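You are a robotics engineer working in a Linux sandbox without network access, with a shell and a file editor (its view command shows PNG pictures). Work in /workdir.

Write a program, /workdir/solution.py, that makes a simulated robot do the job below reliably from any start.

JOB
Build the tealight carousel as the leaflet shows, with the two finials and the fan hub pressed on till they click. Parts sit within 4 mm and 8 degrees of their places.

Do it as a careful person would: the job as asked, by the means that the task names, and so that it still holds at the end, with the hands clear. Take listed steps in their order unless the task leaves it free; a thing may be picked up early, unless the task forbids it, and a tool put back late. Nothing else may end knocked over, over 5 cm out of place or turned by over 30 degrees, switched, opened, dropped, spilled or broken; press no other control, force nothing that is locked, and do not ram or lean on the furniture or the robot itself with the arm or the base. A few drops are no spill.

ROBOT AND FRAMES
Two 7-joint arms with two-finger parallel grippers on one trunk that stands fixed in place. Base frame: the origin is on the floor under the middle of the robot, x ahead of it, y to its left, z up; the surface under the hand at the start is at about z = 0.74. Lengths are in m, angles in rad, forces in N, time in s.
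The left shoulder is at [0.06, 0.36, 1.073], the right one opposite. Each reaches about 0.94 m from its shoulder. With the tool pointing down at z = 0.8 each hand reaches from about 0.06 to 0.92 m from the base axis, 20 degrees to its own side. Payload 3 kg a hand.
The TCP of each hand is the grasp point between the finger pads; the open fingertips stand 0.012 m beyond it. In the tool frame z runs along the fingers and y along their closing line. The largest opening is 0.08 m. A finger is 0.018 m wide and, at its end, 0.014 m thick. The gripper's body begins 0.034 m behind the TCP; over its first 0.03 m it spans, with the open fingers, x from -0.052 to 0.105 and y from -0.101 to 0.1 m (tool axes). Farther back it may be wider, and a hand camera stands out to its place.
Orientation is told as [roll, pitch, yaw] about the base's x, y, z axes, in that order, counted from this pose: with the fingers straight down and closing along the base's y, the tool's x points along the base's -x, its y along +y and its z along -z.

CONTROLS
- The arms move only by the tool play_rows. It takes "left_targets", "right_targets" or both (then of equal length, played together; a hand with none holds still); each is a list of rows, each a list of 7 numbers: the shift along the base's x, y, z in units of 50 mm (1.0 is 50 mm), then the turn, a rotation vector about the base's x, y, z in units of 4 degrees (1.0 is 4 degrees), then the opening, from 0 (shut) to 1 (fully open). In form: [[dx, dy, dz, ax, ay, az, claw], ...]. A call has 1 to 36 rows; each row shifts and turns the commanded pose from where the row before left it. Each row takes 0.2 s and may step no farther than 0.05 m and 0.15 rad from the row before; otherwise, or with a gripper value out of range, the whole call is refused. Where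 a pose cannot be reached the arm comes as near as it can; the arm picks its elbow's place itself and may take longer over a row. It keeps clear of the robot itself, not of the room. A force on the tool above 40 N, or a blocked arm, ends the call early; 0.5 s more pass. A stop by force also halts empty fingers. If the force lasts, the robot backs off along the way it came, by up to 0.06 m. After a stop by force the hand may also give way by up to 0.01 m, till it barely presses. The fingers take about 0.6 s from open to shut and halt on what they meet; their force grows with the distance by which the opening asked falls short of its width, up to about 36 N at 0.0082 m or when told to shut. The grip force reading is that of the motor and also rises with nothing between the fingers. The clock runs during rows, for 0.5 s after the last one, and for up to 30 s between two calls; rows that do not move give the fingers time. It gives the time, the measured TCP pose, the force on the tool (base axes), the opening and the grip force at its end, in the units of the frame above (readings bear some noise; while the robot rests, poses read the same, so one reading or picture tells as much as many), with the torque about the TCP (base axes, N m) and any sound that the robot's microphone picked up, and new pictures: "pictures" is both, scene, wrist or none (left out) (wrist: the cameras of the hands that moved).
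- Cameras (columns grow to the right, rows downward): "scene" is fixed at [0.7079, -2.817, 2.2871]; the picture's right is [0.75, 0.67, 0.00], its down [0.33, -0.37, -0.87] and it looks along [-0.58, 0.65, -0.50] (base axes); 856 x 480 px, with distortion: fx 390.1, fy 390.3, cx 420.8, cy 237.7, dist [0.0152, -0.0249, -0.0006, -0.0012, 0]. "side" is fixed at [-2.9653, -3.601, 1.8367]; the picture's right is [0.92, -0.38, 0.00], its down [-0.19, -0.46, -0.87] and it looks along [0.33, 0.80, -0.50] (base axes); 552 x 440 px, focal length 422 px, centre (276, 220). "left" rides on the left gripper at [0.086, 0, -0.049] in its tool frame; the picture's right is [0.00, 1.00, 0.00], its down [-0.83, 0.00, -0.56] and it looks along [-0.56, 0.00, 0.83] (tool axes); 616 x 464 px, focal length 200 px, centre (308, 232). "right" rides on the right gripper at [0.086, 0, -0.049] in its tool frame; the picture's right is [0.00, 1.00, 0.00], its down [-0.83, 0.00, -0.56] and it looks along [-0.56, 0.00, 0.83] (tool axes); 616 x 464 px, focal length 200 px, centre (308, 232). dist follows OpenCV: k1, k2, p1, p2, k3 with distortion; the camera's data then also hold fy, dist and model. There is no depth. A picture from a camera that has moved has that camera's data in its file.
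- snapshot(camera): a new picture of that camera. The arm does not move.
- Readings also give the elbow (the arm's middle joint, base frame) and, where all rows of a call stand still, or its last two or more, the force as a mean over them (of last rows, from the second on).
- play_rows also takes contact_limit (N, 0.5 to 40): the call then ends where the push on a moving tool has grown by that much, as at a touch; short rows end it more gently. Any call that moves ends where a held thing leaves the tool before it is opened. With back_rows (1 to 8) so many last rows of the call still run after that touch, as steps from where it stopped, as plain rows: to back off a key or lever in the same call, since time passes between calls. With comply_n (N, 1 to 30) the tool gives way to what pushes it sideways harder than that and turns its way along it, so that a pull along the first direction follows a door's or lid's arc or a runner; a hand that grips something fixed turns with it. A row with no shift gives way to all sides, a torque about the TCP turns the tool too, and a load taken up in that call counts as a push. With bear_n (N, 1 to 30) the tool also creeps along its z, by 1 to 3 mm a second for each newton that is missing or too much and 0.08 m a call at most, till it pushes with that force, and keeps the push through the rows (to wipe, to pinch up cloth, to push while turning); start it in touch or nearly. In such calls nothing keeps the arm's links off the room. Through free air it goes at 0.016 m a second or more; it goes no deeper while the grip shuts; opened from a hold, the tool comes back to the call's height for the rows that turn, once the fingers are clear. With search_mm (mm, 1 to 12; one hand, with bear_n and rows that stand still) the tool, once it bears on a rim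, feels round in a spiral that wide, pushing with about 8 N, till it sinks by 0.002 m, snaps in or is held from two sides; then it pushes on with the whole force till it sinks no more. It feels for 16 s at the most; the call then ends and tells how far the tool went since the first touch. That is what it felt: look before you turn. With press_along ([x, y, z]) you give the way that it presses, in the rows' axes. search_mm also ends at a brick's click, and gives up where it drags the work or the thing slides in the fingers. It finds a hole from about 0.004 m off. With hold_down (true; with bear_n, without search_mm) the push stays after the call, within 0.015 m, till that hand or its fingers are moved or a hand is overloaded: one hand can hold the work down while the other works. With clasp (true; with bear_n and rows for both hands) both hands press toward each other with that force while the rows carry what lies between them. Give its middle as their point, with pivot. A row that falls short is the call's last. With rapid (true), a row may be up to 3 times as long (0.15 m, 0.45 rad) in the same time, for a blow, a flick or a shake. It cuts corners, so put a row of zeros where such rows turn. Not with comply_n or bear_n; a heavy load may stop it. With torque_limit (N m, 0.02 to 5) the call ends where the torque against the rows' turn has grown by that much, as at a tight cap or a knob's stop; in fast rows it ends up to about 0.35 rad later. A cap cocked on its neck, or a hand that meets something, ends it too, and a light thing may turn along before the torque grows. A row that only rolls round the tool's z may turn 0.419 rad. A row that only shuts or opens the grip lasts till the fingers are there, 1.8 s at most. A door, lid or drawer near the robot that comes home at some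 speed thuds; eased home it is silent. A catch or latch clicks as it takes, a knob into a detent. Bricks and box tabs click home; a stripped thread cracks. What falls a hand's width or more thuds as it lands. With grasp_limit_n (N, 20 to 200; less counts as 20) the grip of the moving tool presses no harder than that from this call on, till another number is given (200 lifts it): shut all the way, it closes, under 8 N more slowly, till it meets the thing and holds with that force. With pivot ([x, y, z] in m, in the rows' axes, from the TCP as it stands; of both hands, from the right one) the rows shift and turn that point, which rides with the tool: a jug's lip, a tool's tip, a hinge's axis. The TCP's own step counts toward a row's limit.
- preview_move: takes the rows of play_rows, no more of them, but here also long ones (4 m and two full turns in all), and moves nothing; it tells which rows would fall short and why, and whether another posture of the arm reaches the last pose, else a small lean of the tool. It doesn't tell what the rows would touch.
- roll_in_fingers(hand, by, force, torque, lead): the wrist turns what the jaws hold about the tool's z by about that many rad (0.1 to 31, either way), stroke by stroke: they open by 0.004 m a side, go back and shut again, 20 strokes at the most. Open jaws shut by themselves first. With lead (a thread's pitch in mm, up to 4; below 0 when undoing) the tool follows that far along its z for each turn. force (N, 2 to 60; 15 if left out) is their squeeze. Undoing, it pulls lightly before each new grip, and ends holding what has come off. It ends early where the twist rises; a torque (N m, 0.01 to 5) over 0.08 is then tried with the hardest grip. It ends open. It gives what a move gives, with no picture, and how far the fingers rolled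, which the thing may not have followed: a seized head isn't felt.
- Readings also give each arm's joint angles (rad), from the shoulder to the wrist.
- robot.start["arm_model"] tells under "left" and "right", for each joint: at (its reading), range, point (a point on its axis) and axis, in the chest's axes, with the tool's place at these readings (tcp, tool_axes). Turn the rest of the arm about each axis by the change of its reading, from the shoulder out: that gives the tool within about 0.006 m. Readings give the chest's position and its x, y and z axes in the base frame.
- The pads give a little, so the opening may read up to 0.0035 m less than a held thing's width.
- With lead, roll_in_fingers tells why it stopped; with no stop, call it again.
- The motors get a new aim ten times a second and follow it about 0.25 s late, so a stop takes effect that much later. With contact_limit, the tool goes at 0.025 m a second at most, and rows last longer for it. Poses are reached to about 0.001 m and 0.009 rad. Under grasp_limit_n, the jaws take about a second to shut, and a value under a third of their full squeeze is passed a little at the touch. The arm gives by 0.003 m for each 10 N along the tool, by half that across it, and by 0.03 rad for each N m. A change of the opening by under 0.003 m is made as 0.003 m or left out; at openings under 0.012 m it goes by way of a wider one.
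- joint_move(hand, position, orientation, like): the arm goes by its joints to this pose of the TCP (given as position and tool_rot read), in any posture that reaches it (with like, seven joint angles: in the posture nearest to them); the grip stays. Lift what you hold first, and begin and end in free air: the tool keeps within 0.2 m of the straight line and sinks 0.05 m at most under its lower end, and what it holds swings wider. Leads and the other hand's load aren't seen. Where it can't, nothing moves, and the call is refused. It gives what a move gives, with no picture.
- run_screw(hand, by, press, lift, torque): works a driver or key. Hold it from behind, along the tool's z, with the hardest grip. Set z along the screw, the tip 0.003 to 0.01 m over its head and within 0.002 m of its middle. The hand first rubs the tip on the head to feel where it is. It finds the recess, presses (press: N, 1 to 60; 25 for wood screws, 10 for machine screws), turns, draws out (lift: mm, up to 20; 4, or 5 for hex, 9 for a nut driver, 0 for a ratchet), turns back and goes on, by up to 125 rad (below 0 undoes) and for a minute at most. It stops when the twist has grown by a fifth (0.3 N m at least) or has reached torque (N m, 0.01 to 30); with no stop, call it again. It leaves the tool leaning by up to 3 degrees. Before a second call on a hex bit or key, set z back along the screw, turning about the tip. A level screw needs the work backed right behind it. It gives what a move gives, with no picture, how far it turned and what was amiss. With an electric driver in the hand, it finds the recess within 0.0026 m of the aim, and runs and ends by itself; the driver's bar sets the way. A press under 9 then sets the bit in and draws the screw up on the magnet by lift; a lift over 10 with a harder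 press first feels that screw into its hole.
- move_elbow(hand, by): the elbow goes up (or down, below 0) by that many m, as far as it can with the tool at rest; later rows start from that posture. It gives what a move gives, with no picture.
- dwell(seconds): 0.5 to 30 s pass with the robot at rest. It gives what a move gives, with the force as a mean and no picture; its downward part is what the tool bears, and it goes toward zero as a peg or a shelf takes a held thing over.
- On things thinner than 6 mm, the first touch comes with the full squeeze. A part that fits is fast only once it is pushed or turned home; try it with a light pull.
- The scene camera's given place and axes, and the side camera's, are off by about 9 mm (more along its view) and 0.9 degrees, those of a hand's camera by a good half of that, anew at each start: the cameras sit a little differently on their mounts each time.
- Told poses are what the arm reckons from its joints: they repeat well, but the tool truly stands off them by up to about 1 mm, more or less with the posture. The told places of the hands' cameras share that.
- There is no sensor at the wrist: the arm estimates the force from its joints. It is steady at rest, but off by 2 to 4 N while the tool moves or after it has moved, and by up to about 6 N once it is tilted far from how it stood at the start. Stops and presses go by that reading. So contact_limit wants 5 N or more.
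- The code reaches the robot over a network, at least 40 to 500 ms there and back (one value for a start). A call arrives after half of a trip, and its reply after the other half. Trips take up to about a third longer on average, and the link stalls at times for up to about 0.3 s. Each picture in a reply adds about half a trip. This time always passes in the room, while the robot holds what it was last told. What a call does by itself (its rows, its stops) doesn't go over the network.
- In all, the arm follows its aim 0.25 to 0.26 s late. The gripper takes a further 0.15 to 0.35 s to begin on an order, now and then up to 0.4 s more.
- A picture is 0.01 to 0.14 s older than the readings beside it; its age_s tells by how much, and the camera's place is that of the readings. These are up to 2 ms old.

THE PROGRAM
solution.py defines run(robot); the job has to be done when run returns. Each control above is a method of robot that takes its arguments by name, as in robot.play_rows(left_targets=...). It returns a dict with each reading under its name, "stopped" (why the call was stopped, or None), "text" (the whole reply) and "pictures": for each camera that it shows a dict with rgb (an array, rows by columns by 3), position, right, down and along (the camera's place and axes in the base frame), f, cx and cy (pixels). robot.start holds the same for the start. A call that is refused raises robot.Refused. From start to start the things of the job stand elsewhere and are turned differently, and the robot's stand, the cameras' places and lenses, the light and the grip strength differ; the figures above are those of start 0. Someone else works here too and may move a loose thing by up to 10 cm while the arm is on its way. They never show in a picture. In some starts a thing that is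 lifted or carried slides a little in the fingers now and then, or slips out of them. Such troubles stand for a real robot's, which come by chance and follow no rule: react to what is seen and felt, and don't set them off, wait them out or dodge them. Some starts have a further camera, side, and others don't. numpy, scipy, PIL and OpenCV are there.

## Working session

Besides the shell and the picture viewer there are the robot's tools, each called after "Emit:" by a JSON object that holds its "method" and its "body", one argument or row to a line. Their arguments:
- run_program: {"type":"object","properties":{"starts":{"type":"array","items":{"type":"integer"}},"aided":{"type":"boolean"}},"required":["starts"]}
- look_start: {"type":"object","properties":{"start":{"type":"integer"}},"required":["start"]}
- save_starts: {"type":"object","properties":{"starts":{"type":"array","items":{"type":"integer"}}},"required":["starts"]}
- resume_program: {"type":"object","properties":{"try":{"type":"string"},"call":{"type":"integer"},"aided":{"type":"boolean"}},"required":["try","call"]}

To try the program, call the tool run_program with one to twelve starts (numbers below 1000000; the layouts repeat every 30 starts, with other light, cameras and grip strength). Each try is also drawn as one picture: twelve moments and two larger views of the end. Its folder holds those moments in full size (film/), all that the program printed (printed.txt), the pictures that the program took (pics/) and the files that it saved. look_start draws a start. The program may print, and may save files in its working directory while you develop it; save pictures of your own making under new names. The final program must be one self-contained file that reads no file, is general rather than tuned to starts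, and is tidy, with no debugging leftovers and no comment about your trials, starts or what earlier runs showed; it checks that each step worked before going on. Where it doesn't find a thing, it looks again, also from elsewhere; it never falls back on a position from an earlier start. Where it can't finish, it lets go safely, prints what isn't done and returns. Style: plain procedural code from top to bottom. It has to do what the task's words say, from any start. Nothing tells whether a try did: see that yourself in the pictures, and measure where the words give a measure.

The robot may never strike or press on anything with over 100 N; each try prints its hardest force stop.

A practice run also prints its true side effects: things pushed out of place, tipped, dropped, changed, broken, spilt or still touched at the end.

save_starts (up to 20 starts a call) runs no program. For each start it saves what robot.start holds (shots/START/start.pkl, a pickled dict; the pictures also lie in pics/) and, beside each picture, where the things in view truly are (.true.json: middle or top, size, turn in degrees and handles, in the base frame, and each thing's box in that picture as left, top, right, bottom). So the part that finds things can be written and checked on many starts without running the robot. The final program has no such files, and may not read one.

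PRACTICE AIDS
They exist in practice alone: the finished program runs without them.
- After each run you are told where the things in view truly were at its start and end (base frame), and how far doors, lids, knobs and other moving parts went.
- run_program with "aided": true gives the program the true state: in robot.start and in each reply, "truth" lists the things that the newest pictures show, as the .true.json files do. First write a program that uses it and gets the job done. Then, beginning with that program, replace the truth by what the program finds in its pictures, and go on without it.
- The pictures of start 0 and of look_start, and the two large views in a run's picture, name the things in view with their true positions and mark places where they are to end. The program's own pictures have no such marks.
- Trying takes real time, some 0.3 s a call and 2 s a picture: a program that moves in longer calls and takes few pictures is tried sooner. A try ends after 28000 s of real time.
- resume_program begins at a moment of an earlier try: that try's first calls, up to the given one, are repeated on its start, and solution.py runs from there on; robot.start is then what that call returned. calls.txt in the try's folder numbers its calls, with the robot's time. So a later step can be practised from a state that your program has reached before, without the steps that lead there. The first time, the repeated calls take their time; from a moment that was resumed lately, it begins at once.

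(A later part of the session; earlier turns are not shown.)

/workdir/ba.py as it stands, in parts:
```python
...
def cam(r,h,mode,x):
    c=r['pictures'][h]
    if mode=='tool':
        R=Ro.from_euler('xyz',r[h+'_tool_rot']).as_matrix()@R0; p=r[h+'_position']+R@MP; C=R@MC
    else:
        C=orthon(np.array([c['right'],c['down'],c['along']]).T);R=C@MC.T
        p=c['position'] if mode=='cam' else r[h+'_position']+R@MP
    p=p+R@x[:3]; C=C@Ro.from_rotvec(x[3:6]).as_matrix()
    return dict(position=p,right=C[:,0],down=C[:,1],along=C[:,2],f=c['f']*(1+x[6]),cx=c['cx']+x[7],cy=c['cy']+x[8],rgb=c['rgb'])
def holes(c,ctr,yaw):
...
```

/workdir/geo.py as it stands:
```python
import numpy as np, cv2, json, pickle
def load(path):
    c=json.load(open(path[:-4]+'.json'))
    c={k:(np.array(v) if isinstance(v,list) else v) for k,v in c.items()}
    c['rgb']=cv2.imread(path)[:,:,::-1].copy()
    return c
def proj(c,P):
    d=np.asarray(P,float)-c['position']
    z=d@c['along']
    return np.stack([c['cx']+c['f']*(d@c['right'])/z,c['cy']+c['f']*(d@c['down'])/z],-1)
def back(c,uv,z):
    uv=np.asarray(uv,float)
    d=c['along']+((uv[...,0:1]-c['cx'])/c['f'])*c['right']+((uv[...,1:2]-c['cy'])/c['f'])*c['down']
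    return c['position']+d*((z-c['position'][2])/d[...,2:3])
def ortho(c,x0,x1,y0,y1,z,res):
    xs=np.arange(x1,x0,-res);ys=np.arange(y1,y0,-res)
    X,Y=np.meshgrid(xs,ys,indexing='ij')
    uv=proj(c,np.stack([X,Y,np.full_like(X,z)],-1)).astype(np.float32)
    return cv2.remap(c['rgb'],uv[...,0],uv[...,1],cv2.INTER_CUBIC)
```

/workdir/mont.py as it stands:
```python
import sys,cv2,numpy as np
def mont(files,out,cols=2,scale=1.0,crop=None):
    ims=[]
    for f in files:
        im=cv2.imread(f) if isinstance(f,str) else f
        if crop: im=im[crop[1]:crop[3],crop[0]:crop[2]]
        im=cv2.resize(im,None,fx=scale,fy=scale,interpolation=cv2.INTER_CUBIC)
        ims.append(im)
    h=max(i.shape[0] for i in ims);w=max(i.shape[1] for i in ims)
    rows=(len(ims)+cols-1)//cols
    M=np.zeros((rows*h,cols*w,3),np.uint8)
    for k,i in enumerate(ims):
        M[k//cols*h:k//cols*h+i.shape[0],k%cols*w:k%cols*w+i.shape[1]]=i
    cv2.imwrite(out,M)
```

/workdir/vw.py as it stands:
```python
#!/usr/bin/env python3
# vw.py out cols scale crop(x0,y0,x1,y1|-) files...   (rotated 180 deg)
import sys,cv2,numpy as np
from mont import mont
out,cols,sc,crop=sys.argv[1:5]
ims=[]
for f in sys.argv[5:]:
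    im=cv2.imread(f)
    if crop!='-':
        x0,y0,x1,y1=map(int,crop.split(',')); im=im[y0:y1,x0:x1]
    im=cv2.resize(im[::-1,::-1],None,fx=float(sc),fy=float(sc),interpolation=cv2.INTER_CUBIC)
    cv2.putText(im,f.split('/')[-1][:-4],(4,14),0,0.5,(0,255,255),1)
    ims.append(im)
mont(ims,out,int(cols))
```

```bash
cd /workdir; cat > lib0.py <<'E'
import numpy as np, cv2, json, pickle
from scipy.spatial.transform import Rotation as Ro
R0=np.diag([-1.,1,-1])
def rot(roll=0,pitch=0,yaw=0): return Ro.from_euler('xyz',[roll,pitch,yaw],degrees=True).as_matrix()@R0
def lean(yaw,pitch): return Ro.from_euler('yz',[pitch,yaw],degrees=True).as_matrix()@R0
S={};CMD={};CLAW={'left':1.,'right':1.};LOG=[]
def pose(h):
    r=S['r']; return np.array(r[h+'_position']),Ro.from_euler('xyz',r[h+'_tool_rot']).as_matrix()@R0
def init(robot):
    S['r']=robot.start
    for h in CLAW:
        CMD[h]=pose(h); CLAW[h]=min(1.0,robot.start[h+'_width']/0.08)
def move(robot,h,p=None,R=None,claw=None,step=0.04,pics='none',settle=0,quiet=False,**kw):
    p0,Rc=CMD[h]
    if R is None: R=Rc
    if p is None: p=p0
    if claw is not None: CLAW[h]=claw
    d=np.array(p)-p0; w=Ro.from_matrix(R@Rc.T).as_rotvec()
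    n=int(max(1,np.ceil(np.linalg.norm(d)/step),np.ceil(np.linalg.norm(w)/0.13)))
    if pics!='none': settle=max(settle,3)
    rows=[[*(d/n/0.05),*(np.degrees(w)/n/4),CLAW[h]]]*n+[[0]*6+[CLAW[h]]]*settle
    r=robot.play_rows(**{h+'_targets':[list(map(float,x)) for x in rows]},pictures=pics,**kw)
    S['r']=r; CMD[h]=(np.array(p,float),R)
    extra={k:v for k,v in r.items() if k not in robot.start and k not in('truth',) and 'allow a turn' not in k}
    if r['stopped'] or any('reach' in k for k in extra): CMD[h]=pose(h)
    if not quiet or r['stopped'] or extra: print(h[0],np.round(p,4),r[h+'_position'],r[h+'_tool_rot'],r[h+'_ft_force'],r[h+'_width'],r['stopped'],r['time'],extra or '')
    LOG.append(r)
    return r
E
cat lib0.py > solution.py; cat >> solution.py <<'E'
def run(robot):
    init(robot)
    def mv(h,p,R,**k): move(robot,h,p,R,quiet=True,**k)
    mv('left',[0.45,0.42,1.05],rot())
    for p,R in [([0.66,-0.04,0.96],rot()),([0.66,-0.04,0.96],rot(0,0,60)),([0.66,-0.04,0.96],rot(0,0,120)),([0.66,-0.04,0.96],rot(0,0,0)),([0.66,-0.04,0.96],rot(0,0,-60)),([0.6,-0.04,0.87],rot(0,0,0)),
       ([0.6,-0.04,0.9],rot(20,0,0)),([0.6,-0.04,0.9],rot(-20,0,0)),([0.62,-0.04,0.9],rot(0,20,0)),([0.62,-0.04,0.9],rot(0,-20,0))]:
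        mv('right',p,R,pics='wrist')
    # measuring views
    mv('right',[0.717,-0.041,0.83],rot(),pics='wrist')
    mv('right',[0.66,-0.07,0.80],lean(-60,-15),pics='wrist')
    mv('right',[0.66,-0.07,0.95],rot())
    mv('right',[0.60,-0.23,0.95],rot())
    mv('right',[0.66,-0.235,0.83],lean(0,-25),pics='wrist')
    mv('right',[0.70,-0.235,0.9],lean(0,0),pics='wrist')
    mv('right',[0.66,-0.235,0.92],lean(0,0))
    mv('right',[0.765,-0.235,0.92],lean(0,0),pics='wrist')
    mv('right',[0.78,-0.34,0.92],lean(0,0),pics='wrist')
    mv('right',[0.66,-0.34,0.92],lean(0,0))
    mv('right',[0.66,-0.365,0.85],lean(0,-25),pics='wrist')
    mv('right',[0.60,-0.365,0.86],lean(0,0))
    mv('right',[0.60,-0.48,0.83],lean(0,0),pics='wrist')
    mv('right',[0.56,-0.48,0.79],lean(0,-20),pics='wrist')
    mv('right',[0.52,-0.48,0.86],lean(0,0))
    mv('right',[0.52,-0.26,0.86],lean(0,0))
    mv('right',[0.525,-0.235,0.79],lean(0,-15),pics='wrist')
    mv('right',[0.5,-0.3,1.05],rot())
    for p,R in [([0.66,0.04,0.96],rot()),([0.66,0.04,0.96],rot(0,0,60)),([0.66,0.04,0.96],rot(0,0,0)),([0.66,0.04,0.96],rot(0,0,-60)),([0.66,0.04,0.96],rot(0,0,-100)),([0.6,0.04,0.87],rot(0,0,0)),
       ([0.6,0.04,0.9],rot(20,0,0)),([0.6,0.04,0.9],rot(-20,0,0)),([0.62,0.04,0.9],rot(0,20,0)),([0.62,0.04,0.9],rot(0,-20,0))]:
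        mv('left',p,R,pics='wrist')
    mv('left',[0.62,0.28,0.9],rot())
    mv('left',[0.61,0.27,0.81],rot(),pics='wrist')
    mv('left',[0.73,0.204,0.83],rot(),pics='wrist')
    pickle.dump(LOG,open('log.pkl','wb'))
E
```

```text
(no output)
```

Emit:
{"method": "run_program", "body": {
  "starts": [0],
  "aided": true
}}

```text
start 0: the program ran to its end; ended at 104 s after 42 calls; force stops 0; side effects: none; picture: runs/006_start0/film.png
truly, at the start (base frame, m): carousel base middle [0.631, -0.041, 0.75], turned -84.0 degrees; carousel turntable middle [0.72, -0.365, 0.817], turned -90.0 degrees; green wooden tree middle [0.598, -0.479, 0.768], turned 2.0 degrees; green wooden tree middle [0.603, -0.353, 0.778], turned -90.0 degrees; green wooden tree middle [0.603, -0.406, 0.778], turned -90.0 degrees; turned pillar middle [0.75, -0.207, 0.808], turned -90.0 degrees; turned pillar middle [0.75, -0.263, 0.808], turned -90.0 degrees; cross beam middle [0.645, 0.204, 0.772], turned 1.0 degrees; fan vane middle [0.523, 0.297, 0.775], turned 91.0 degrees; fan vane middle [0.571, 0.298, 0.775], turned 91.0 degrees; fan vane middle [0.619, 0.299, 0.775], turned 91.0 degrees; fan vane middle [0.667, 0.3, 0.775], turned 91.0 degrees; fan vane middle [0.715, 0.301, 0.775], turned 91.0 degrees; fan vane middle [0.763, 0.302, 0.775], turned 91.0 degrees; cream tealight middle [0.521, 0.137, 0.766], turned -14.0 degrees; cream tealight middle [0.583, 0.136, 0.766], turned 160.0 degrees
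truly, at the end (base frame, m): carousel base middle [0.631, -0.041, 0.75], turned -84.0 degrees; carousel turntable middle [0.72, -0.365, 0.817], turned -90.0 degrees; green wooden tree middle [0.598, -0.479, 0.768], turned 2.0 degrees; green wooden tree middle [0.603, -0.353, 0.778], turned -90.0 degrees; green wooden tree middle [0.603, -0.406, 0.778], turned -90.0 degrees; turned pillar middle [0.75, -0.207, 0.808], turned -90.0 degrees; turned pillar middle [0.75, -0.263, 0.808], turned -90.0 degrees; cross beam middle [0.645, 0.204, 0.772], turned 1.0 degrees; fan vane middle [0.523, 0.297, 0.775], turned 91.0 degrees; fan vane middle [0.571, 0.298, 0.775], turned 91.0 degrees; fan vane middle [0.619, 0.299, 0.775], turned 91.0 degrees; fan vane middle [0.667, 0.3, 0.775], turned 91.0 degrees; fan vane middle [0.715, 0.301, 0.775], turned 91.0 degrees; fan vane middle [0.763, 0.302, 0.775], turned 91.0 degrees; cream tealight middle [0.521, 0.137, 0.766], turned -14.0 degrees; cream tealight middle [0.583, 0.136, 0.766], turned 160.0 degrees
 [0.004, -0.351, 0.003] [1.8, 0.0, 0.1] 0.08 None 61.0 {'left_mean force': [-0.89, -0.51, 0.67], 'right_mean force': [1.85, 0.45, 0.54]}
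r [ 0.525 -0.235  0.79 ] [0.5251, -0.2342, 0.7908] [-0.002, -0.26, 0.005] [1.2, 0.3, -0.8] 0.08 None 66.3 {'left_mean force': [0.44, -0.41, -0.38], 'right_mean force': [1.35, 0.35, -0.72]}
l [0.66 0.04 0.96] [0.6597, 0.0389, 0.9598] [0.002, 0.0, 0.0] [-1.5, -0.3, 1.8] 0.08 None 72.2 {'left_mean force': [-1.19, -0.21, 1.97], 'right_mean force': [0.57, -1.06, 0.46]}
l [0.66 0.04 0.96] [0.6605, 0.0392, 0.9602] [0.0, 0.002, 1.045] [-0.7, -1.5, 0.8] 0.08 None 75.4 {'left_mean force': [-0.58, -1.44, 0.85], 'right_mean force': [0.5, -1.38, 0.4]}
l [0.66 0.04 0.96] [0.6606, 0.0387, 0.9602] [0.0, 0.002, 0.0] [-0.2, -1.5, -1.0] 0.08 None 78.6 {'left_mean force': [-0.32, -0.93, -0.51], 'right_mean force': [0.42, -1.35, 0.44]}
l [0.66 0.04 0.96] [0.6607, 0.039, 0.9601] [0.001, 0.002, -1.046] [0.2, -1.7, 0.0] 0.08 None 81.8 {'left_mean force': [0.15, -1.24, -0.15], 'right_mean force': [0.41, -1.29, 0.43]}
l [0.66 0.04 0.96] [0.6603, 0.0387, 0.9602] [-0.004, 0.0, -1.747] [-0.4, -1.5, 0.4] 0.08 None 84.4 {'left_mean force': [-0.68, -1.57, 0.63], 'right_mean force': [0.51, -1.21, 0.59]}
l [0.6  0.04 0.87] [0.6002, 0.0389, 0.8702] [-0.003, 0.004, -0.002] [1.3, -1.0, 0.2] 0.08 None 88.6 {'left_mean force': [1.12, -0.72, 0.29], 'right_mean force': [0.44, -1.03, 0.19]}
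l [0.6  0.04 0.9 ] [0.6, 0.0388, 0.9008] [0.347, 0.002, 0.002] [-2.5, -0.3, -0.1] 0.08 None 90.6 {'left_mean force': [-2.34, -0.27, -0.14], 'right_mean force': [0.31, -1.01, -0.02]}
l [0.6  0.04 0.9 ] [0.6004, 0.0391, 0.901] [-0.349, -0.002, -0.002] [0.1, -0.9, 2.7] 0.08 None 93.2 {'left_mean force': [-0.01, -0.46, 2.45], 'right_mean force': [0.08, -0.98, 0.02]}
l [0.62 0.04 0.9 ] [0.6202, 0.0394, 0.9006] [-0.002, 0.347, 0.0] [-1.9, -0.9, 0.7] 0.08 None 95.4 {'left_mean force': [-2.29, -0.25, 0.88], 'right_mean force': [0.04, -0.68, 0.34]}
l [0.62 0.04 0.9 ] [0.6203, 0.0393, 0.9005] [0.0, -0.349, -0.002] [1.2, -1.3, 0.6] 0.08 None 98.0 {'left_mean force': [1.09, -0.57, 0.87], 'right_mean force': [0.26, -1.15, 0.28]}
l [0.61 0.27 0.81] [0.61, 0.2695, 0.8103] [-0.002, -0.002, -0.003] [0.7, 0.7, 0.1] 0.08 None 102.0 {'left_mean force': [0.64, 0.43, 0.02], 'right_mean force': [0.28, -0.96, 0.38]}
l [0.73  0.204 0.83 ] [0.7296, 0.2032, 0.8308] [-0.002, -0.002, -0.003] [-2.2, 1.1, 1.2] 0.08 None 104.2 {'left_mean force': [-1.68, 0.45, 1.06], 'right_mean force': [0.74, -1.42, 0.28]}
```

```bash
cd /workdir; sed -i "s/cx=c\['cx'\]+x\[7\],cy=c\['cy'\]+x\[8\]/cx=c['cx']-0.5+x[7],cy=c['cy']-0.5+x[8]/" ba.py; python3 ba.py runs/006_start0/log.pkl; cat runs/006_start0/printed.txt | cut -c1-300
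```

```text
right cam 6 n 1796 med 0.22 t [-6.755  1.044  8.085] r [ 0.105  0.047 -0.156] [] dz -0.8807521506394235
right mix 6 n 1796 med 0.2 t [-7.009  1.267  8.139] r [ 0.104  0.017 -0.072] [] dz 0.06283295684456516
right tool 6 n 1796 med 0.214 t [-7.17   1.419  8.149] r [ 0.125  0.006 -0.081] [] dz 0.06940835459440978
right cam 7 n 1796 med 0.22 t [-7.171  1.044  8.549] r [ 0.113  0.046 -0.157] [-0.003] dz -0.7718620668408516
right cam 9 n 1796 med 0.217 t [-7.19   1.     8.472] r [ 0.097  0.025 -0.16 ] [-0.003 -0.118  0.107] dz -0.7589086658108531
right mix 9 n 1796 med 0.197 t [-7.448  1.275  8.616] r [ 0.106  0.021 -0.072] [-0.003  0.022  0.024] dz 0.1860312131473668
left cam 6 n 1556 med 0.214 t [-4.319 -5.904 -2.955] r [0.141 0.228 0.398] [] dz -0.7432033620633696
left mix 6 n 1556 med 0.221 t [-4.323 -5.769 -2.952] r [0.143 0.247 0.338] [] dz -1.7896101006981588
left tool 6 n 1556 med 0.239 t [-4.253 -5.691 -2.761] r [0.143 0.24  0.297] [] dz -2.0556813612953335
left cam 7 n 1556 med 0.21 t [-4.969 -5.922 -2.399] r [0.17  0.233 0.409] [-0.004] dz -0.5482631853218229
left cam 9 n 1556 med 0.212 t [-4.936 -5.825 -2.664] r [0.139 0.267 0.412] [-0.003  0.194  0.201] dz -0.5208254452540653
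left mix 9 n 1556 med 0.216 t [-5.13  -5.718 -2.335] r [0.19  0.298 0.358] [-0.005  0.224 -0.005] dz -1.5297084882112815
r [ 0.66 -0.04  0.96] [0.6602, -0.0398, 0.9598] [0.0, 0.0, 0.0] [-0.1, 0.1, -0.3] 0.08 None 4.4 {'left_mean force': [-1.17, 0.73, 0.85], 'right_mean force': [0.43, -0.25, -0.53]}
r [ 0.66 -0.04  0.96] [0.6602, -0.0399, 0.9596] [-0.004, 0.0, 1.049] [0.9, 1.4, 0.6] 0.08 None 7.5 {'left_mean force': [-0.24, 1.37, 0.91], 'right_mean force': [0.76, 1.44, 0.64]}
r [ 0.66 -0.04  0.96] [0.6598, -0.0401, 0.9598] [0.0, 0.002, 2.094] [-0.4, 0.2, -0.3] 0.08 None 10.8 {'left_mean force': [-0.58, 1.32, 1.05], 'right_mean force': [-0.24, 0.24, -0.38]}
r [ 0.66 -0.04  0.96] [0.66, -0.04, 0.9599] [0.0, -0.003, 0.002] [-0.8, 1.6, 0.0] 0.08 None 15.6 {'left_mean force': [0.01, 1.02, 1.03], 'right_mean force': [-0.81, 1.52, 0.11]}
r [ 0.66 -0.04  0.96] [0.6596, -0.0399, 0.9598] [0.001, 0.0, -1.046] [0.8, -0.5, 0.3] 0.08 None 18.9 {'left_mean force': [0.02, 0.98, 1.04], 'right_mean force': [0.76, -0.57, 0.18]}
r [ 0.6  -0.04  0.87] [0.5995, -0.0403, 0.8698] [0.0, -0.002, -0.002] [1.2, -0.8, 1.0] 0.08 None 22.1 {'left_mean force': [0.11, 1.03, 0.31], 'right_mean force': [0.92, -0.77, 1.0]}
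r [ 0.6  -0.04  0.9 ] [0.5999, -0.0401, 0.9] [0.351, 0.0, 0.002] [0.7, 1.6, -0.6] 0.08 None 24.1 {'left_mean force': [0.55, 0.37, 1.38], 'right_mean force': [0.61, 1.57, -0.81]}
r [ 0.6  -0.04  0.9 ] [0.5999, -0.0405, 0.8999] [-0.348, -0.002, 0.0] [0.3, 0.0, 0.2] 0.08 None 26.7 {'left_mean force': [-1.18, 0.47, 0.0], 'right_mean force': [0.22, -0.03, 0.42]}
r [ 0.62 -0.04  0.9 ] [0.6199, -0.0395, 0.9002] [0.003, 0.347, 0.003] [-0.5, 0.1, -0.1] 0.08 None 28.9 {'left_mean force': [0.06, -1.72, 0.3], 'right_mean force': [-0.68, 0.0, -0.26]}
r [ 0.62 -0.04  0.9 ] [0.6201, -0.0402, 0.9] [-0.004, -0.349, 0.005] [0.1, 0.3, 0.7] 0.08 None 31.5 {'left_mean force': [0.29, -0.31, 0.12], 'right_mean force': [0.27, 0.38, 0.89]}
r [ 0.717 -0.041  0.83 ] [0.7166, -0.0412, 0.8299] [-0.002, 0.0, 0.002] [0.5, -0.5, -0.1] 0.08 None 33.5 {'left_mean force': [-0.98, 0.07, 0.84], 'right_mean force': [0.54, -0.38, 0.0]}
r [ 0.66 -0.07  0.8 ] [0.6598, -0.0693, 0.8005] [0.004, -0.264, -1.049] [-0.3, -0.7, 0.8] 0.08 None 36.7 {'left_mean force': [1.01, 0.29, -0.33], 'right_mean force': [-0.26, -0.7, 0.74]}
r [ 0.66  -0.235  0.83 ] [0.6598, -0.2347, 0.8308] [0.0, -0.434, 0.006] [-0.6, 1.2, -0.1] 0.08 None 43.2 {'left_mean force': [-1.25, 0.76, 0.79], 'right_mean force': [-0.17, 0.96, 0.08]}
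r [ 0.7   -0.235  0.9  ] [0.6997, -0.2349, 0.9002] [-0.003, -0.004, 0.002] [0.2, 0.2, 0.1] 0.08 None 45.4 {'left_mean force': [-0.68, 1.73, 0.96], 'right_mean force': [0.06, 0.14, 0.09]}
r [ 0.765 -0.235  0.92 ] [0.7647, -0.2347, 0.9204] [-0.003, -0.004, 0.002] [-0.1, -1.0, 0.0] 0.08 None 48.5 {'left_mean force': [-1.66, 1.17, 0.71], 'right_mean force': [0.31, -1.08, 0.01]}
r [ 0.78 -0.34  0.92] [0.7798, -0.3395, 0.9205] [-0.003, -0.004, 0.002] [-1.1, 0.3, 0.5] 0.08 None 50.5 {'left_mean force': [0.18, 0.86, -0.16], 'right_mean force': [-0.86, 0.15, 0.55]}
r [ 0.66  -0.365  0.85 ] [0.6599, -0.3642, 0.8501] [0.0, -0.433, 0.004] [0.0, 0.8, 0.3] 0.08 None 55.6 {'left_mean force': [-0.85, 1.46, 1.52], 'right_mean force': [-0.09, 0.74, 0.33]}
r [ 0.6  -0.48  0.83] [0.6001, -0.4795, 0.8307] [-0.002, -0.002, 0.002] [1.2, 0.9, 0.3] 0.08 None 59.1 {'left_mean force': [-0.87, -0.27, 1.1], 'right_mean force': [1.24, 0.55, 0.0]}
r [ 0.56 -0.48  0.79] [0.5596, -0.4795, 0.7909] [0.004, -0.351, 0.003] [1.8, 0.0, 0.1] 0.08 None 61.0 {'left_mean force': [-0.89, -0.51, 0.67], 'right_mean force': [1.85, 0.45, 0.54]}
r [ 0.525 -0.235  0.79 ] [0.5251, -0.2342, 0.7908] [-0.002, -0.26, 0.005] [1.2, 0.3, -0.8] 0.08 None 66.3 {'left_mean force': [0.44, -0.41, -0.38], 'right_mean force': [1.35, 0.35, -0.72]}
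l [0.66 0.04 0.96] [0.6597, 0.0389, 0.9598] [0.002, 0.0, 0.0] [-1.5, -0.3, 1.8] 0.08 None 72.2 {'left_mean force': [-1.19, -0.21, 1.97], 'right_mean force': [0.57, -1.06, 0.46]}
l [0.66 0.04 0.96] [0.6605, 0.0392, 0.9602] [0.0, 0.002, 1.045] [-0.7, -1.5, 0.8] 0.08 None 75.4 {'left_mean force': [-0.58, -1.44, 0.85], 'right_mean force': [0.5, -1.38, 0.4]}
l [0.66 0.04 0.96] [0.6606, 0.0387, 0.9602] [0.0, 0.002, 0.0] [-0.2, -1.5, -1.0] 0.08 None 78.6 {'left_mean force': [-0.32, -0.93, -0.51], 'right_mean force': [0.42, -1.35, 0.44]}
l [0.66 0.04 0.96] [0.6607, 0.039, 0.9601] [0.001, 0.002, -1.046] [0.2, -1.7, 0.0] 0.08 None 81.8 {'left_mean force': [0.15, -1.24, -0.15], 'right_mean force': [0.41, -1.29, 0.43]}
l [0.66 0.04 0.96] [0.6603, 0.0387, 0.9602] [-0.004, 0.0, -1.747] [-0.4, -1.5, 0.4] 0.08 None 84.4 {'left_mean force': [-0.68, -1.57, 0.63], 'right_mean force': [0.51, -1.21, 0.59]}
l [0.6  0.04 0.87] [0.6002, 0.0389, 0.8702] [-0.003, 0.004, -0.002] [1.3, -1.0, 0.2] 0.08 None 88.6 {'left_mean force': [1.12, -0.72, 0.29], 'right_mean force': [0.44, -1.03, 0.19]}
l [0.6  0.04 0.9 ] [0.6, 0.0388, 0.9008] [0.347, 0.002, 0.002] [-2.5, -0.3, -0.1] 0.08 None 90.6 {'left_mean force': [-2.34, -0.27, -0.14], 'right_mean force': [0.31, -1.01, -0.02]}
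l [0.6  0.04 0.9 ] [0.6004, 0.0391, 0.901] [-0.349, -0.002, -0.002] [0.1, -0.9, 2.7] 0.08 None 93.2 {'left_mean force': [-0.01, -0.46, 2.45], 'right_mean force': [0.08, -0.98, 0.02]}
l [0.62 0.04 0.9 ] [0.6202, 0.0394, 0.9006] [-0.002, 0.347, 0.0] [-1.9, -0.9, 0.7] 0.08 None 95.4 {'left_mean force': [-2.29, -0.25, 0.88], 'right_mean force': [0.04, -0.68, 0.34]}
l [0.62 0.04 0.9 ] [0.6203, 0.0393, 0.9005] [0.0, -0.349, -0.002] [1.2, -1.3, 0.6] 0.08 None 98.0 {'left_mean force': [1.09, -0.57, 0.87], 'right_mean force': [0.26, -1.15, 0.28]}
l [0.61 0.27 0.81] [0.61, 0.2695, 0.8103] [-0.002, -0.002, -0.003] [0.7, 0.7, 0.1] 0.08 None 102.0 {'left_mean force': [0.64, 0.43, 0.02], 'right_mean force': [0.28, -0.96, 0.38]}
l [0.73  0.204 0.83 ] [0.7296, 0.2032, 0.8308] [-0.002, -0.002, -0.003] [-2.2, 1.1, 1.2] 0.08 None 104.2 {'left_mean force': [-1.68, 0.45, 1.06], 'right_mean force': [0.74, -1.42, 0.28]}
```

```bash
cd /workdir; cat >> ba.py <<'E'
    for mode in ('cam','mix'):
        xx=pickle.load(open(f'cal0_{h}_{mode}.pkl','rb'))
        cs=[cam(r,h,mode,xx) for r in V]
        for z,U in obs:
            P=np.stack([back(c,U[:,k],z-(0.0007 if mode=='cam' else (0 if h=='right' else 0.0017)))[:,:2] for k,c in enumerate(cs)],1)
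            d=(P-np.nanmean(P,1,keepdims=True))*1000
            m=np.nanmedian(d,0)
            print(mode,z,len(U),'mean x',m[:,0].round(2),'y',m[:,1].round(2),'mad',np.nanmedian(np.abs(d-m),(0,1)))
E
python3 ba.py runs/006_start0/log.pkl 2>&1 | grep mean;  P=runs/006_start0/pics; ls $P | grep png | tr '\n' ' '
```

```text
cam 0.76 60 mean x [-0.17  0.3   0.08 -0.08  0.11 -0.08 -0.21 -0.2   0.06  0.13] y [ 0.2   0.06 -0.21 -0.13  0.1   0.09  0.01  0.06 -0.17 -0.09] mad [0.205 0.158]
cam 0.74 41 mean x [-0.1  -0.03 -0.09 -0.12 -0.11 -0.04  0.14 -0.31 -0.06  0.66] y [ 0.18  0.08 -0.04 -0.13  0.06  0.15 -0.03  0.17 -0.16 -0.31] mad [0.354 0.108]
mix 0.76 60 mean x [-0.04  0.15 -0.02 -0.16  0.02  0.18 -0.1  -0.11 -0.06  0.06] y [ 0.07 -0.01 -0.05  0.02 -0.02 -0.17 -0.1  -0.01  0.09  0.08] mad [0.21 0.15]
mix 0.74 41 mean x [ 0.03 -0.15 -0.14 -0.21 -0.08  0.18  0.2  -0.07 -0.16  0.6 ] y [ 0.05  0.    0.1   0.01 -0.09 -0.04 -0.14  0.08  0.09 -0.12] mad [0.361 0.113]
cam 0.76 60 mean x [-0.06  0.24 -0.07  0.21 -0.06  0.04  0.1  -0.05  0.03 -0.19] y [ 0.11  0.03 -0.11  0.1  -0.11 -0.11  0.11 -0.05  0.06 -0.03] mad [0.183 0.176]
cam 0.74 34 mean x [ 0.13  0.06  0.02 -0.19 -0.09  0.08  0.13  0.23 -0.2  -0.46] y [ 0.22  0.04 -0.07  0.03 -0.19 -0.3   0.18 -0.08  0.09  0.19] mad [0.302 0.138]
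mix 0.76 60 mean x [-0.13  0.24 -0.01  0.21  0.1  -0.05  0.1  -0.01  0.01 -0.29] y [-0.1   0.16  0.    0.13 -0.12 -0.18  0.06 -0.08  0.15 -0.02] mad [0.186 0.171]
mix 0.74 34 mean x [ 0.08  0.06  0.07 -0.21  0.01  0.    0.14  0.24 -0.24 -0.42] y [ 0.02  0.16  0.04  0.09 -0.16 -0.4   0.11 -0.12  0.2   0.08] mad [0.307 0.151]
000_left.png 000_right.png 000_scene.png 000_side.png 002_right.png 003_right.png 005_right.png 006_right.png 008_right.png 009_right.png 011_right.png 012_right.png 013_right.png 015_right.png 016_right.png 017_right.png 021_right.png 023_right.png 025_right.png 027_right.png 029_right.png 032_right.png 033_right.png 037_right.png 040_left.png 042_left.png 043_left.png 045_left.png 046_left.png 048_left.png 049_left.png 051_left.png 052_left.png 053_left.png 056_left.png 057_left.png 
```

```bash
cd /workdir; cat >> geo.py <<'E'
from scipy.spatial.transform import Rotation as Ro
R0=np.diag([-1.,1,-1])
_al=np.array([-0.5622,0,0.8270]);_al/=np.linalg.norm(_al);_ri=np.array([0,1.,0]);MC=np.array([_ri,np.cross(_al,_ri),_al]).T
MP=np.array([0.086,0,-0.049])
def orthon(C):
    u,s,v=np.linalg.svd(C);return u@v
def calcam(r,h,x,mode='mix'):
    c=r['pictures'][h]
    C=orthon(np.array([c['right'],c['down'],c['along']]).T);R=C@MC.T
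    p=c['position'] if mode=='cam' else r[h+'_position']+R@MP
    p=p+R@x[:3]; C=C@Ro.from_rotvec(x[3:6]).as_matrix()
    return dict(position=p,right=C[:,0],down=C[:,1],along=C[:,2],f=c['f'],cx=c['cx']-.5,cy=c['cy']-.5,rgb=c['rgb'])
def plane(c,o,u,v,ur,vr,res=0.0001,grid=10,gain=1.0):
    "picture on plane o+a*u+b*v (a right, b up), ranges in mm, tick labels"
    o,u,v=map(np.array,(o,u,v))
    a=np.arange(ur[0]*1e-3,ur[1]*1e-3,res);b=np.arange(vr[1]*1e-3,vr[0]*1e-3,-res)
    A,B=np.meshgrid(a,b)
    uv=proj(c,o+A[...,None]*u+B[...,None]*v).astype('f4')
    im=cv2.remap(c['rgb'],uv[...,0],uv[...,1],cv2.INTER_CUBIC)[:,:,::-1]
    im=np.clip(im*gain,0,255).astype('u1').copy()
    for k in range(int(np.ceil(ur[0]/grid))*grid,ur[1],grid):
        x=int(round((k-ur[0])*1e-3/res))
        for m in range(int(np.ceil(vr[0]/grid))*grid,vr[1],grid):
            y=int(round((vr[1]-m)*1e-3/res)); cv2.drawMarker(im,(x,y),(255,255,0),cv2.MARKER_CROSS,5,1)
        cv2.putText(im,str(k),(x-8,im.shape[0]-3),0,0.35,(0,255,255),1)
    for m in range(int(np.ceil(vr[0]/grid))*grid,vr[1],grid):
        cv2.putText(im,str(m),(0,int(round((vr[1]-m)*1e-3/res))+3),0,0.35,(0,255,255),1)
    return im
def side(c,p,ur,vr,**k):
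    d=np.array([p[0],p[1],0])-c['position'];d[2]=0;d/=np.linalg.norm(d)
    return plane(c,[p[0],p[1],0],np.cross(d,[0,0,1]),[0,0,1],ur,vr,**k)
def top(c,p,r,**k):
    return plane(c,p,[0,-1,0],[1,0,0],(-r,r),(-r,r),**k)
def hcat(ims,out):
    h=max(i.shape[0] for i in ims)
    cv2.imwrite(out,np.hstack([np.pad(i,((0,h-i.shape[0]),(0,4),(0,0))) for i in ims]))
E
cat > m1.py <<'E'
from geo import *
log=pickle.load(open('runs/006_start0/log.pkl','rb'))
CR=[calcam(r,'right',pickle.load(open('cal0_right_mix.pkl','rb'))) for r in log if 'right' in r['pictures']]
CL=[calcam(r,'left',pickle.load(open('cal0_left_mix.pkl','rb'))) for r in log if 'left' in r['pictures']]
E
python3 -c "
from m1 import *
hcat([top(CR[10],[0.631,-0.041,0.76],110,res=0.00025,gain=1.6),top(CR[14],[0.68,-0.235,0.781],50,res=0.00015,grid=5,gain=1.4)],'v/a.png')
hcat([side(CR[12],[0.75,-0.207],(-20,20),(750,885),res=0.00015,grid=5,gain=1.3),side(CR[16],[0.72,-0.365],(-45,45),(745,900),res=0.00017,grid=5,gain=1.3),side(CR[18],[0.598,-0.479],(-20,20),(730,805),res=0.0001,grid=5,gain=1.8),side(CR[19],[0.525,-0.235],(-20,20),(750,790),res=0.0001,grid=5,gain=1.8)],'v/b.png')
"; P=runs/006_start0/pics;./vw.py v/c.png 3 0.85 - $P/017_right.png $P/021_right.png $P/025_right.png $P/029_right.png $P/033_right.png $P/037_right.png
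```

```text
(no output)
```

View /workdir/v/a.png

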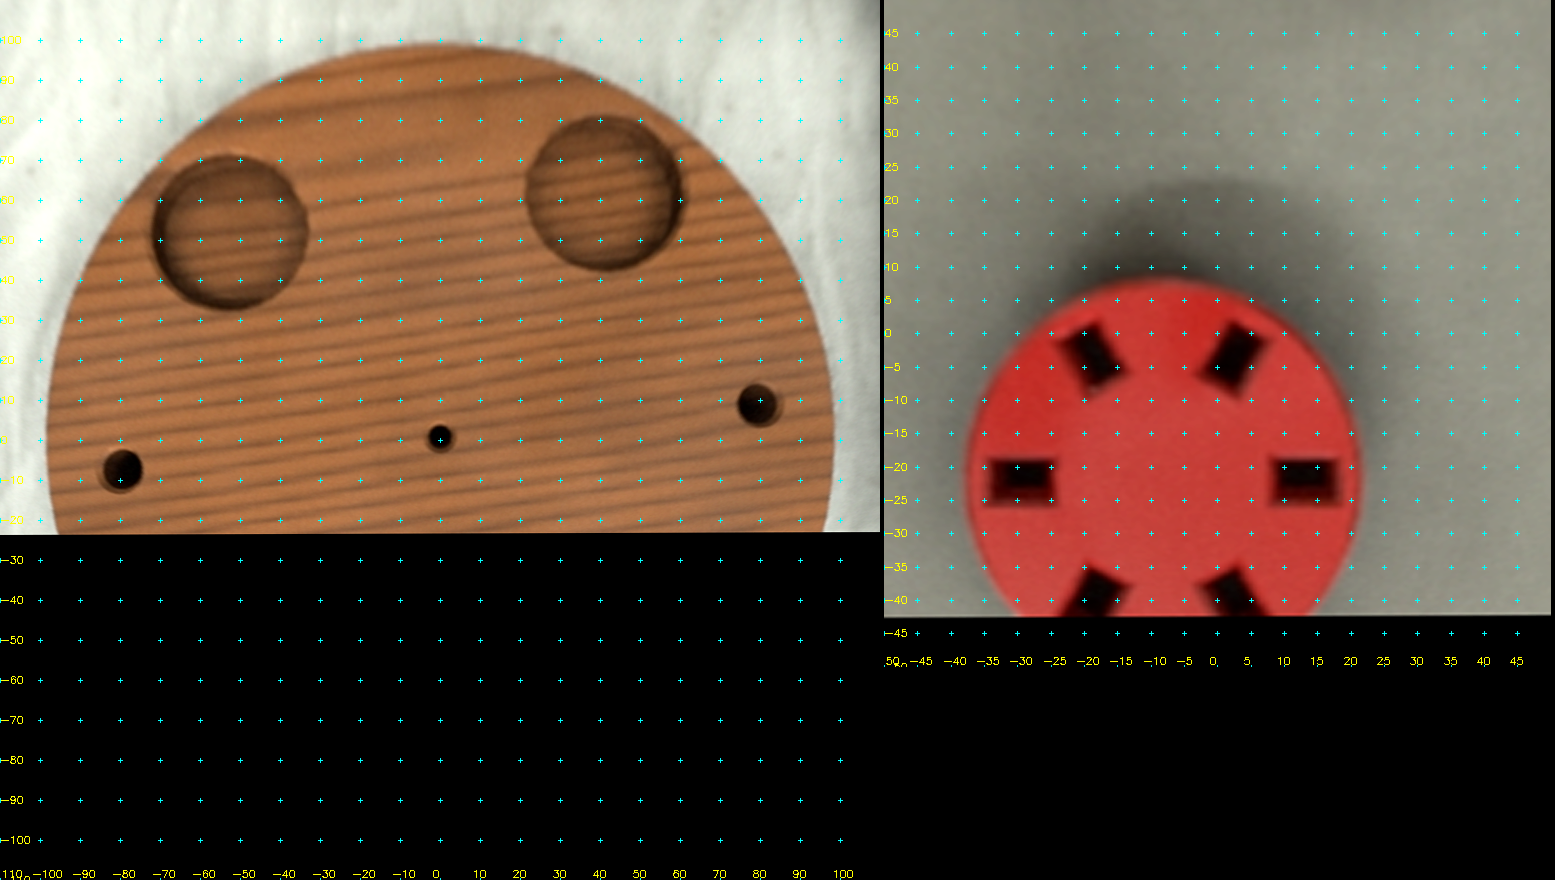

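View /workdir/v/b.png

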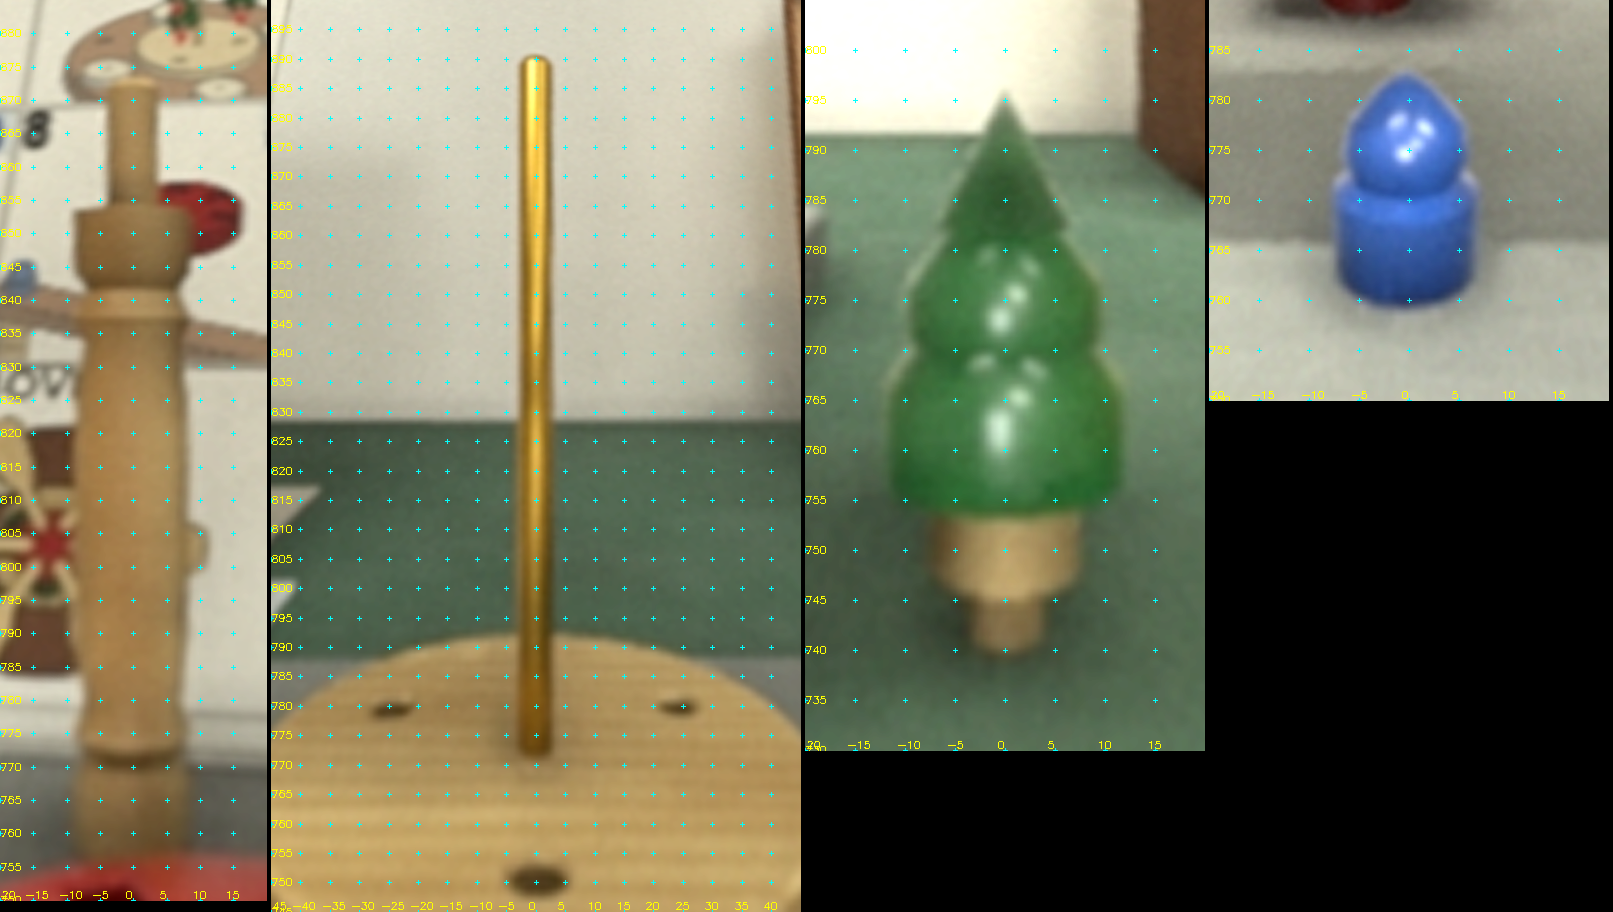

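View /workdir/v/c.png

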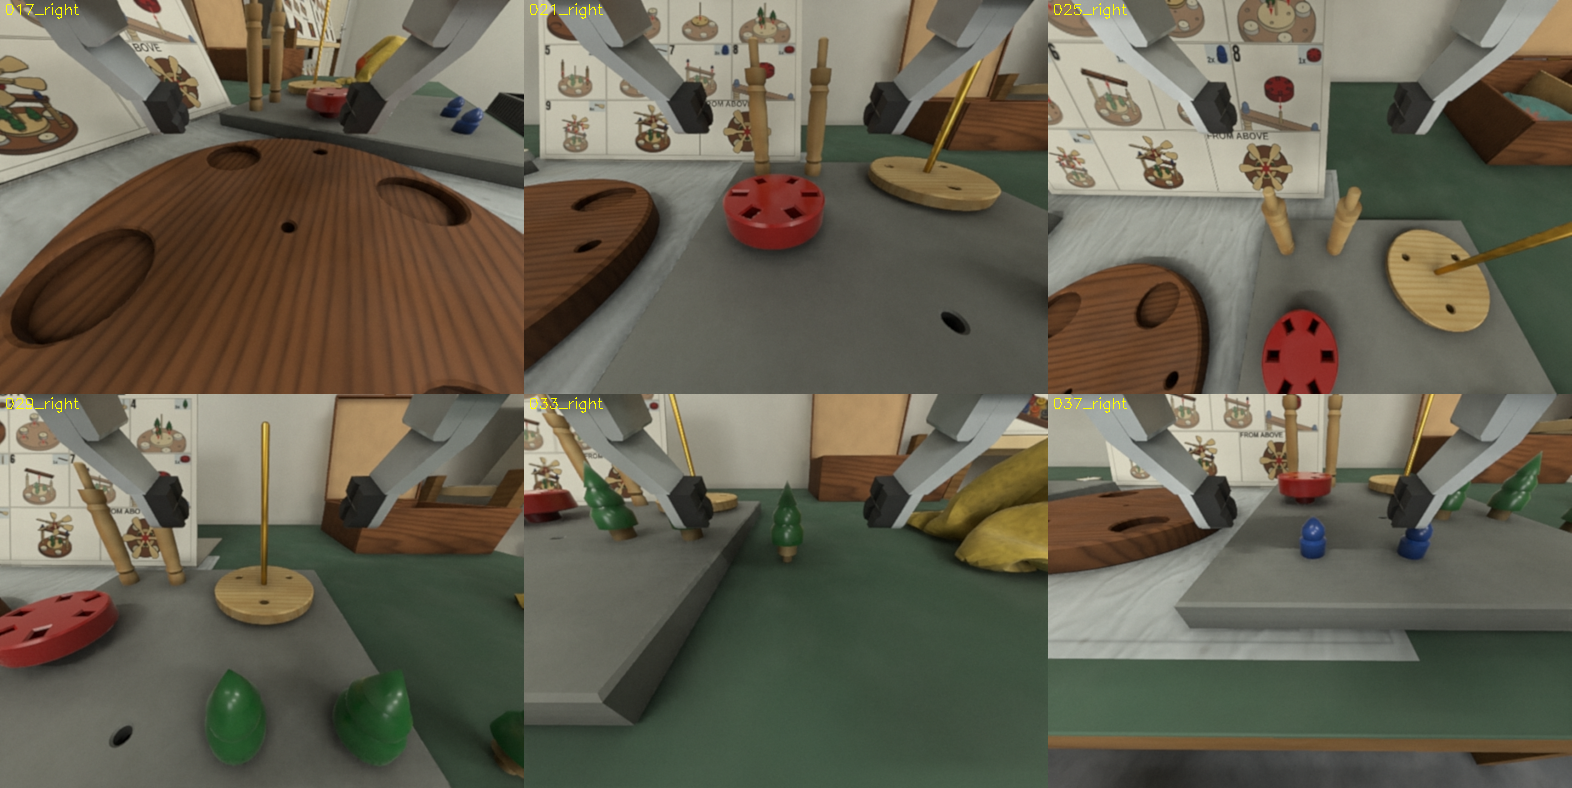

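```bash
cd /workdir; df -h . | tail -1
cat lib0.py > solution.py; cat >> solution.py <<'E'
SH={'left':np.array([0.06,0.36]),'right':np.array([0.06,-0.36])}
def run(robot):
    init(robot)
    def mv(h,p,R,**k):
        import io,contextlib
        with contextlib.redirect_stdout(io.StringIO()): r=move(robot,h,p,R,quiet=True,**k)
        for kk in r:
            if 'reach' in kk: print(h,np.round(p,3),r[kk][:150])
        if r['stopped']: print('STOP',r['stopped'])
        return r
    def view(h,cam,yaw,le=0,roll=0,lim=0.76):
        R=Ro.from_euler('xyz',[roll,-le,yaw],degrees=True).as_matrix()@R0
        p=np.array(cam)-R@np.array([0.086,0,-0.049])
        w=(p-0.207*R[:,2])[:2]-SH[h]; d=np.linalg.norm(w)
        if d>lim: p[:2]-=w*(1-lim/d)
        y0=np.degrees(np.arctan2(CMD[h][1][0,1],-CMD[h][1][0,0]))
        mv(h,p,R,pics='wrist')
    b=np.array([t for t in robot.start['truth'] if t['name']=='carousel base'][0]['centre'])
    mv('left',[0.35,0.5,1.05],rot())
    for h in ('right','left'):
        CMD[h]=pose(h)
        v=b[:2]-SH[h]; be=np.degrees(np.arctan2(v[1],v[0]))
        for dy,le,ro,back,z in [(0,0,0,0.10,1.04),(-80,0,0,0.06,0.96),(0,0,20,0.06,0.96),(80,0,0,0.06,0.96),(0,25,0,0.14,0.92),(0,-20,0,0.0,0.98)]:
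            a=np.radians(be+dy)
            view(h,[b[0]-back*np.cos(a),b[1]-back*np.sin(a),z],be+dy,le,ro)
        if h=='right':
            view(h,[b[0]-0.15,b[1]-0.25,1.0],0)
            view(h,[b[0]-0.05,b[1]-0.50,1.0],60)
            view(h,[b[0]+0.05,b[1]-0.25,1.0],-45)
            mv('right',[0.35,-0.5,1.05],rot())
        else:
            view(h,[b[0]-0.22,b[1]+0.20,0.97],0)
            view(h,[b[0]-0.0,b[1]+0.05,0.97],70)
            view(h,[b[0]-0.0,b[1]+0.2,0.97],0)
            view(h,[b[0]+0.1,b[1]+0.36,0.97],-90)
            view(h,[b[0]+0.27,b[1]+0.25,0.99],-160)
    for r in LOG:
        for c in r['pictures'].values(): c.pop('rgb')
    pickle.dump(LOG,open('log.pkl','wb'))
E
```

```text
/dev/vda        252G  1.7G   80G   2% /
```

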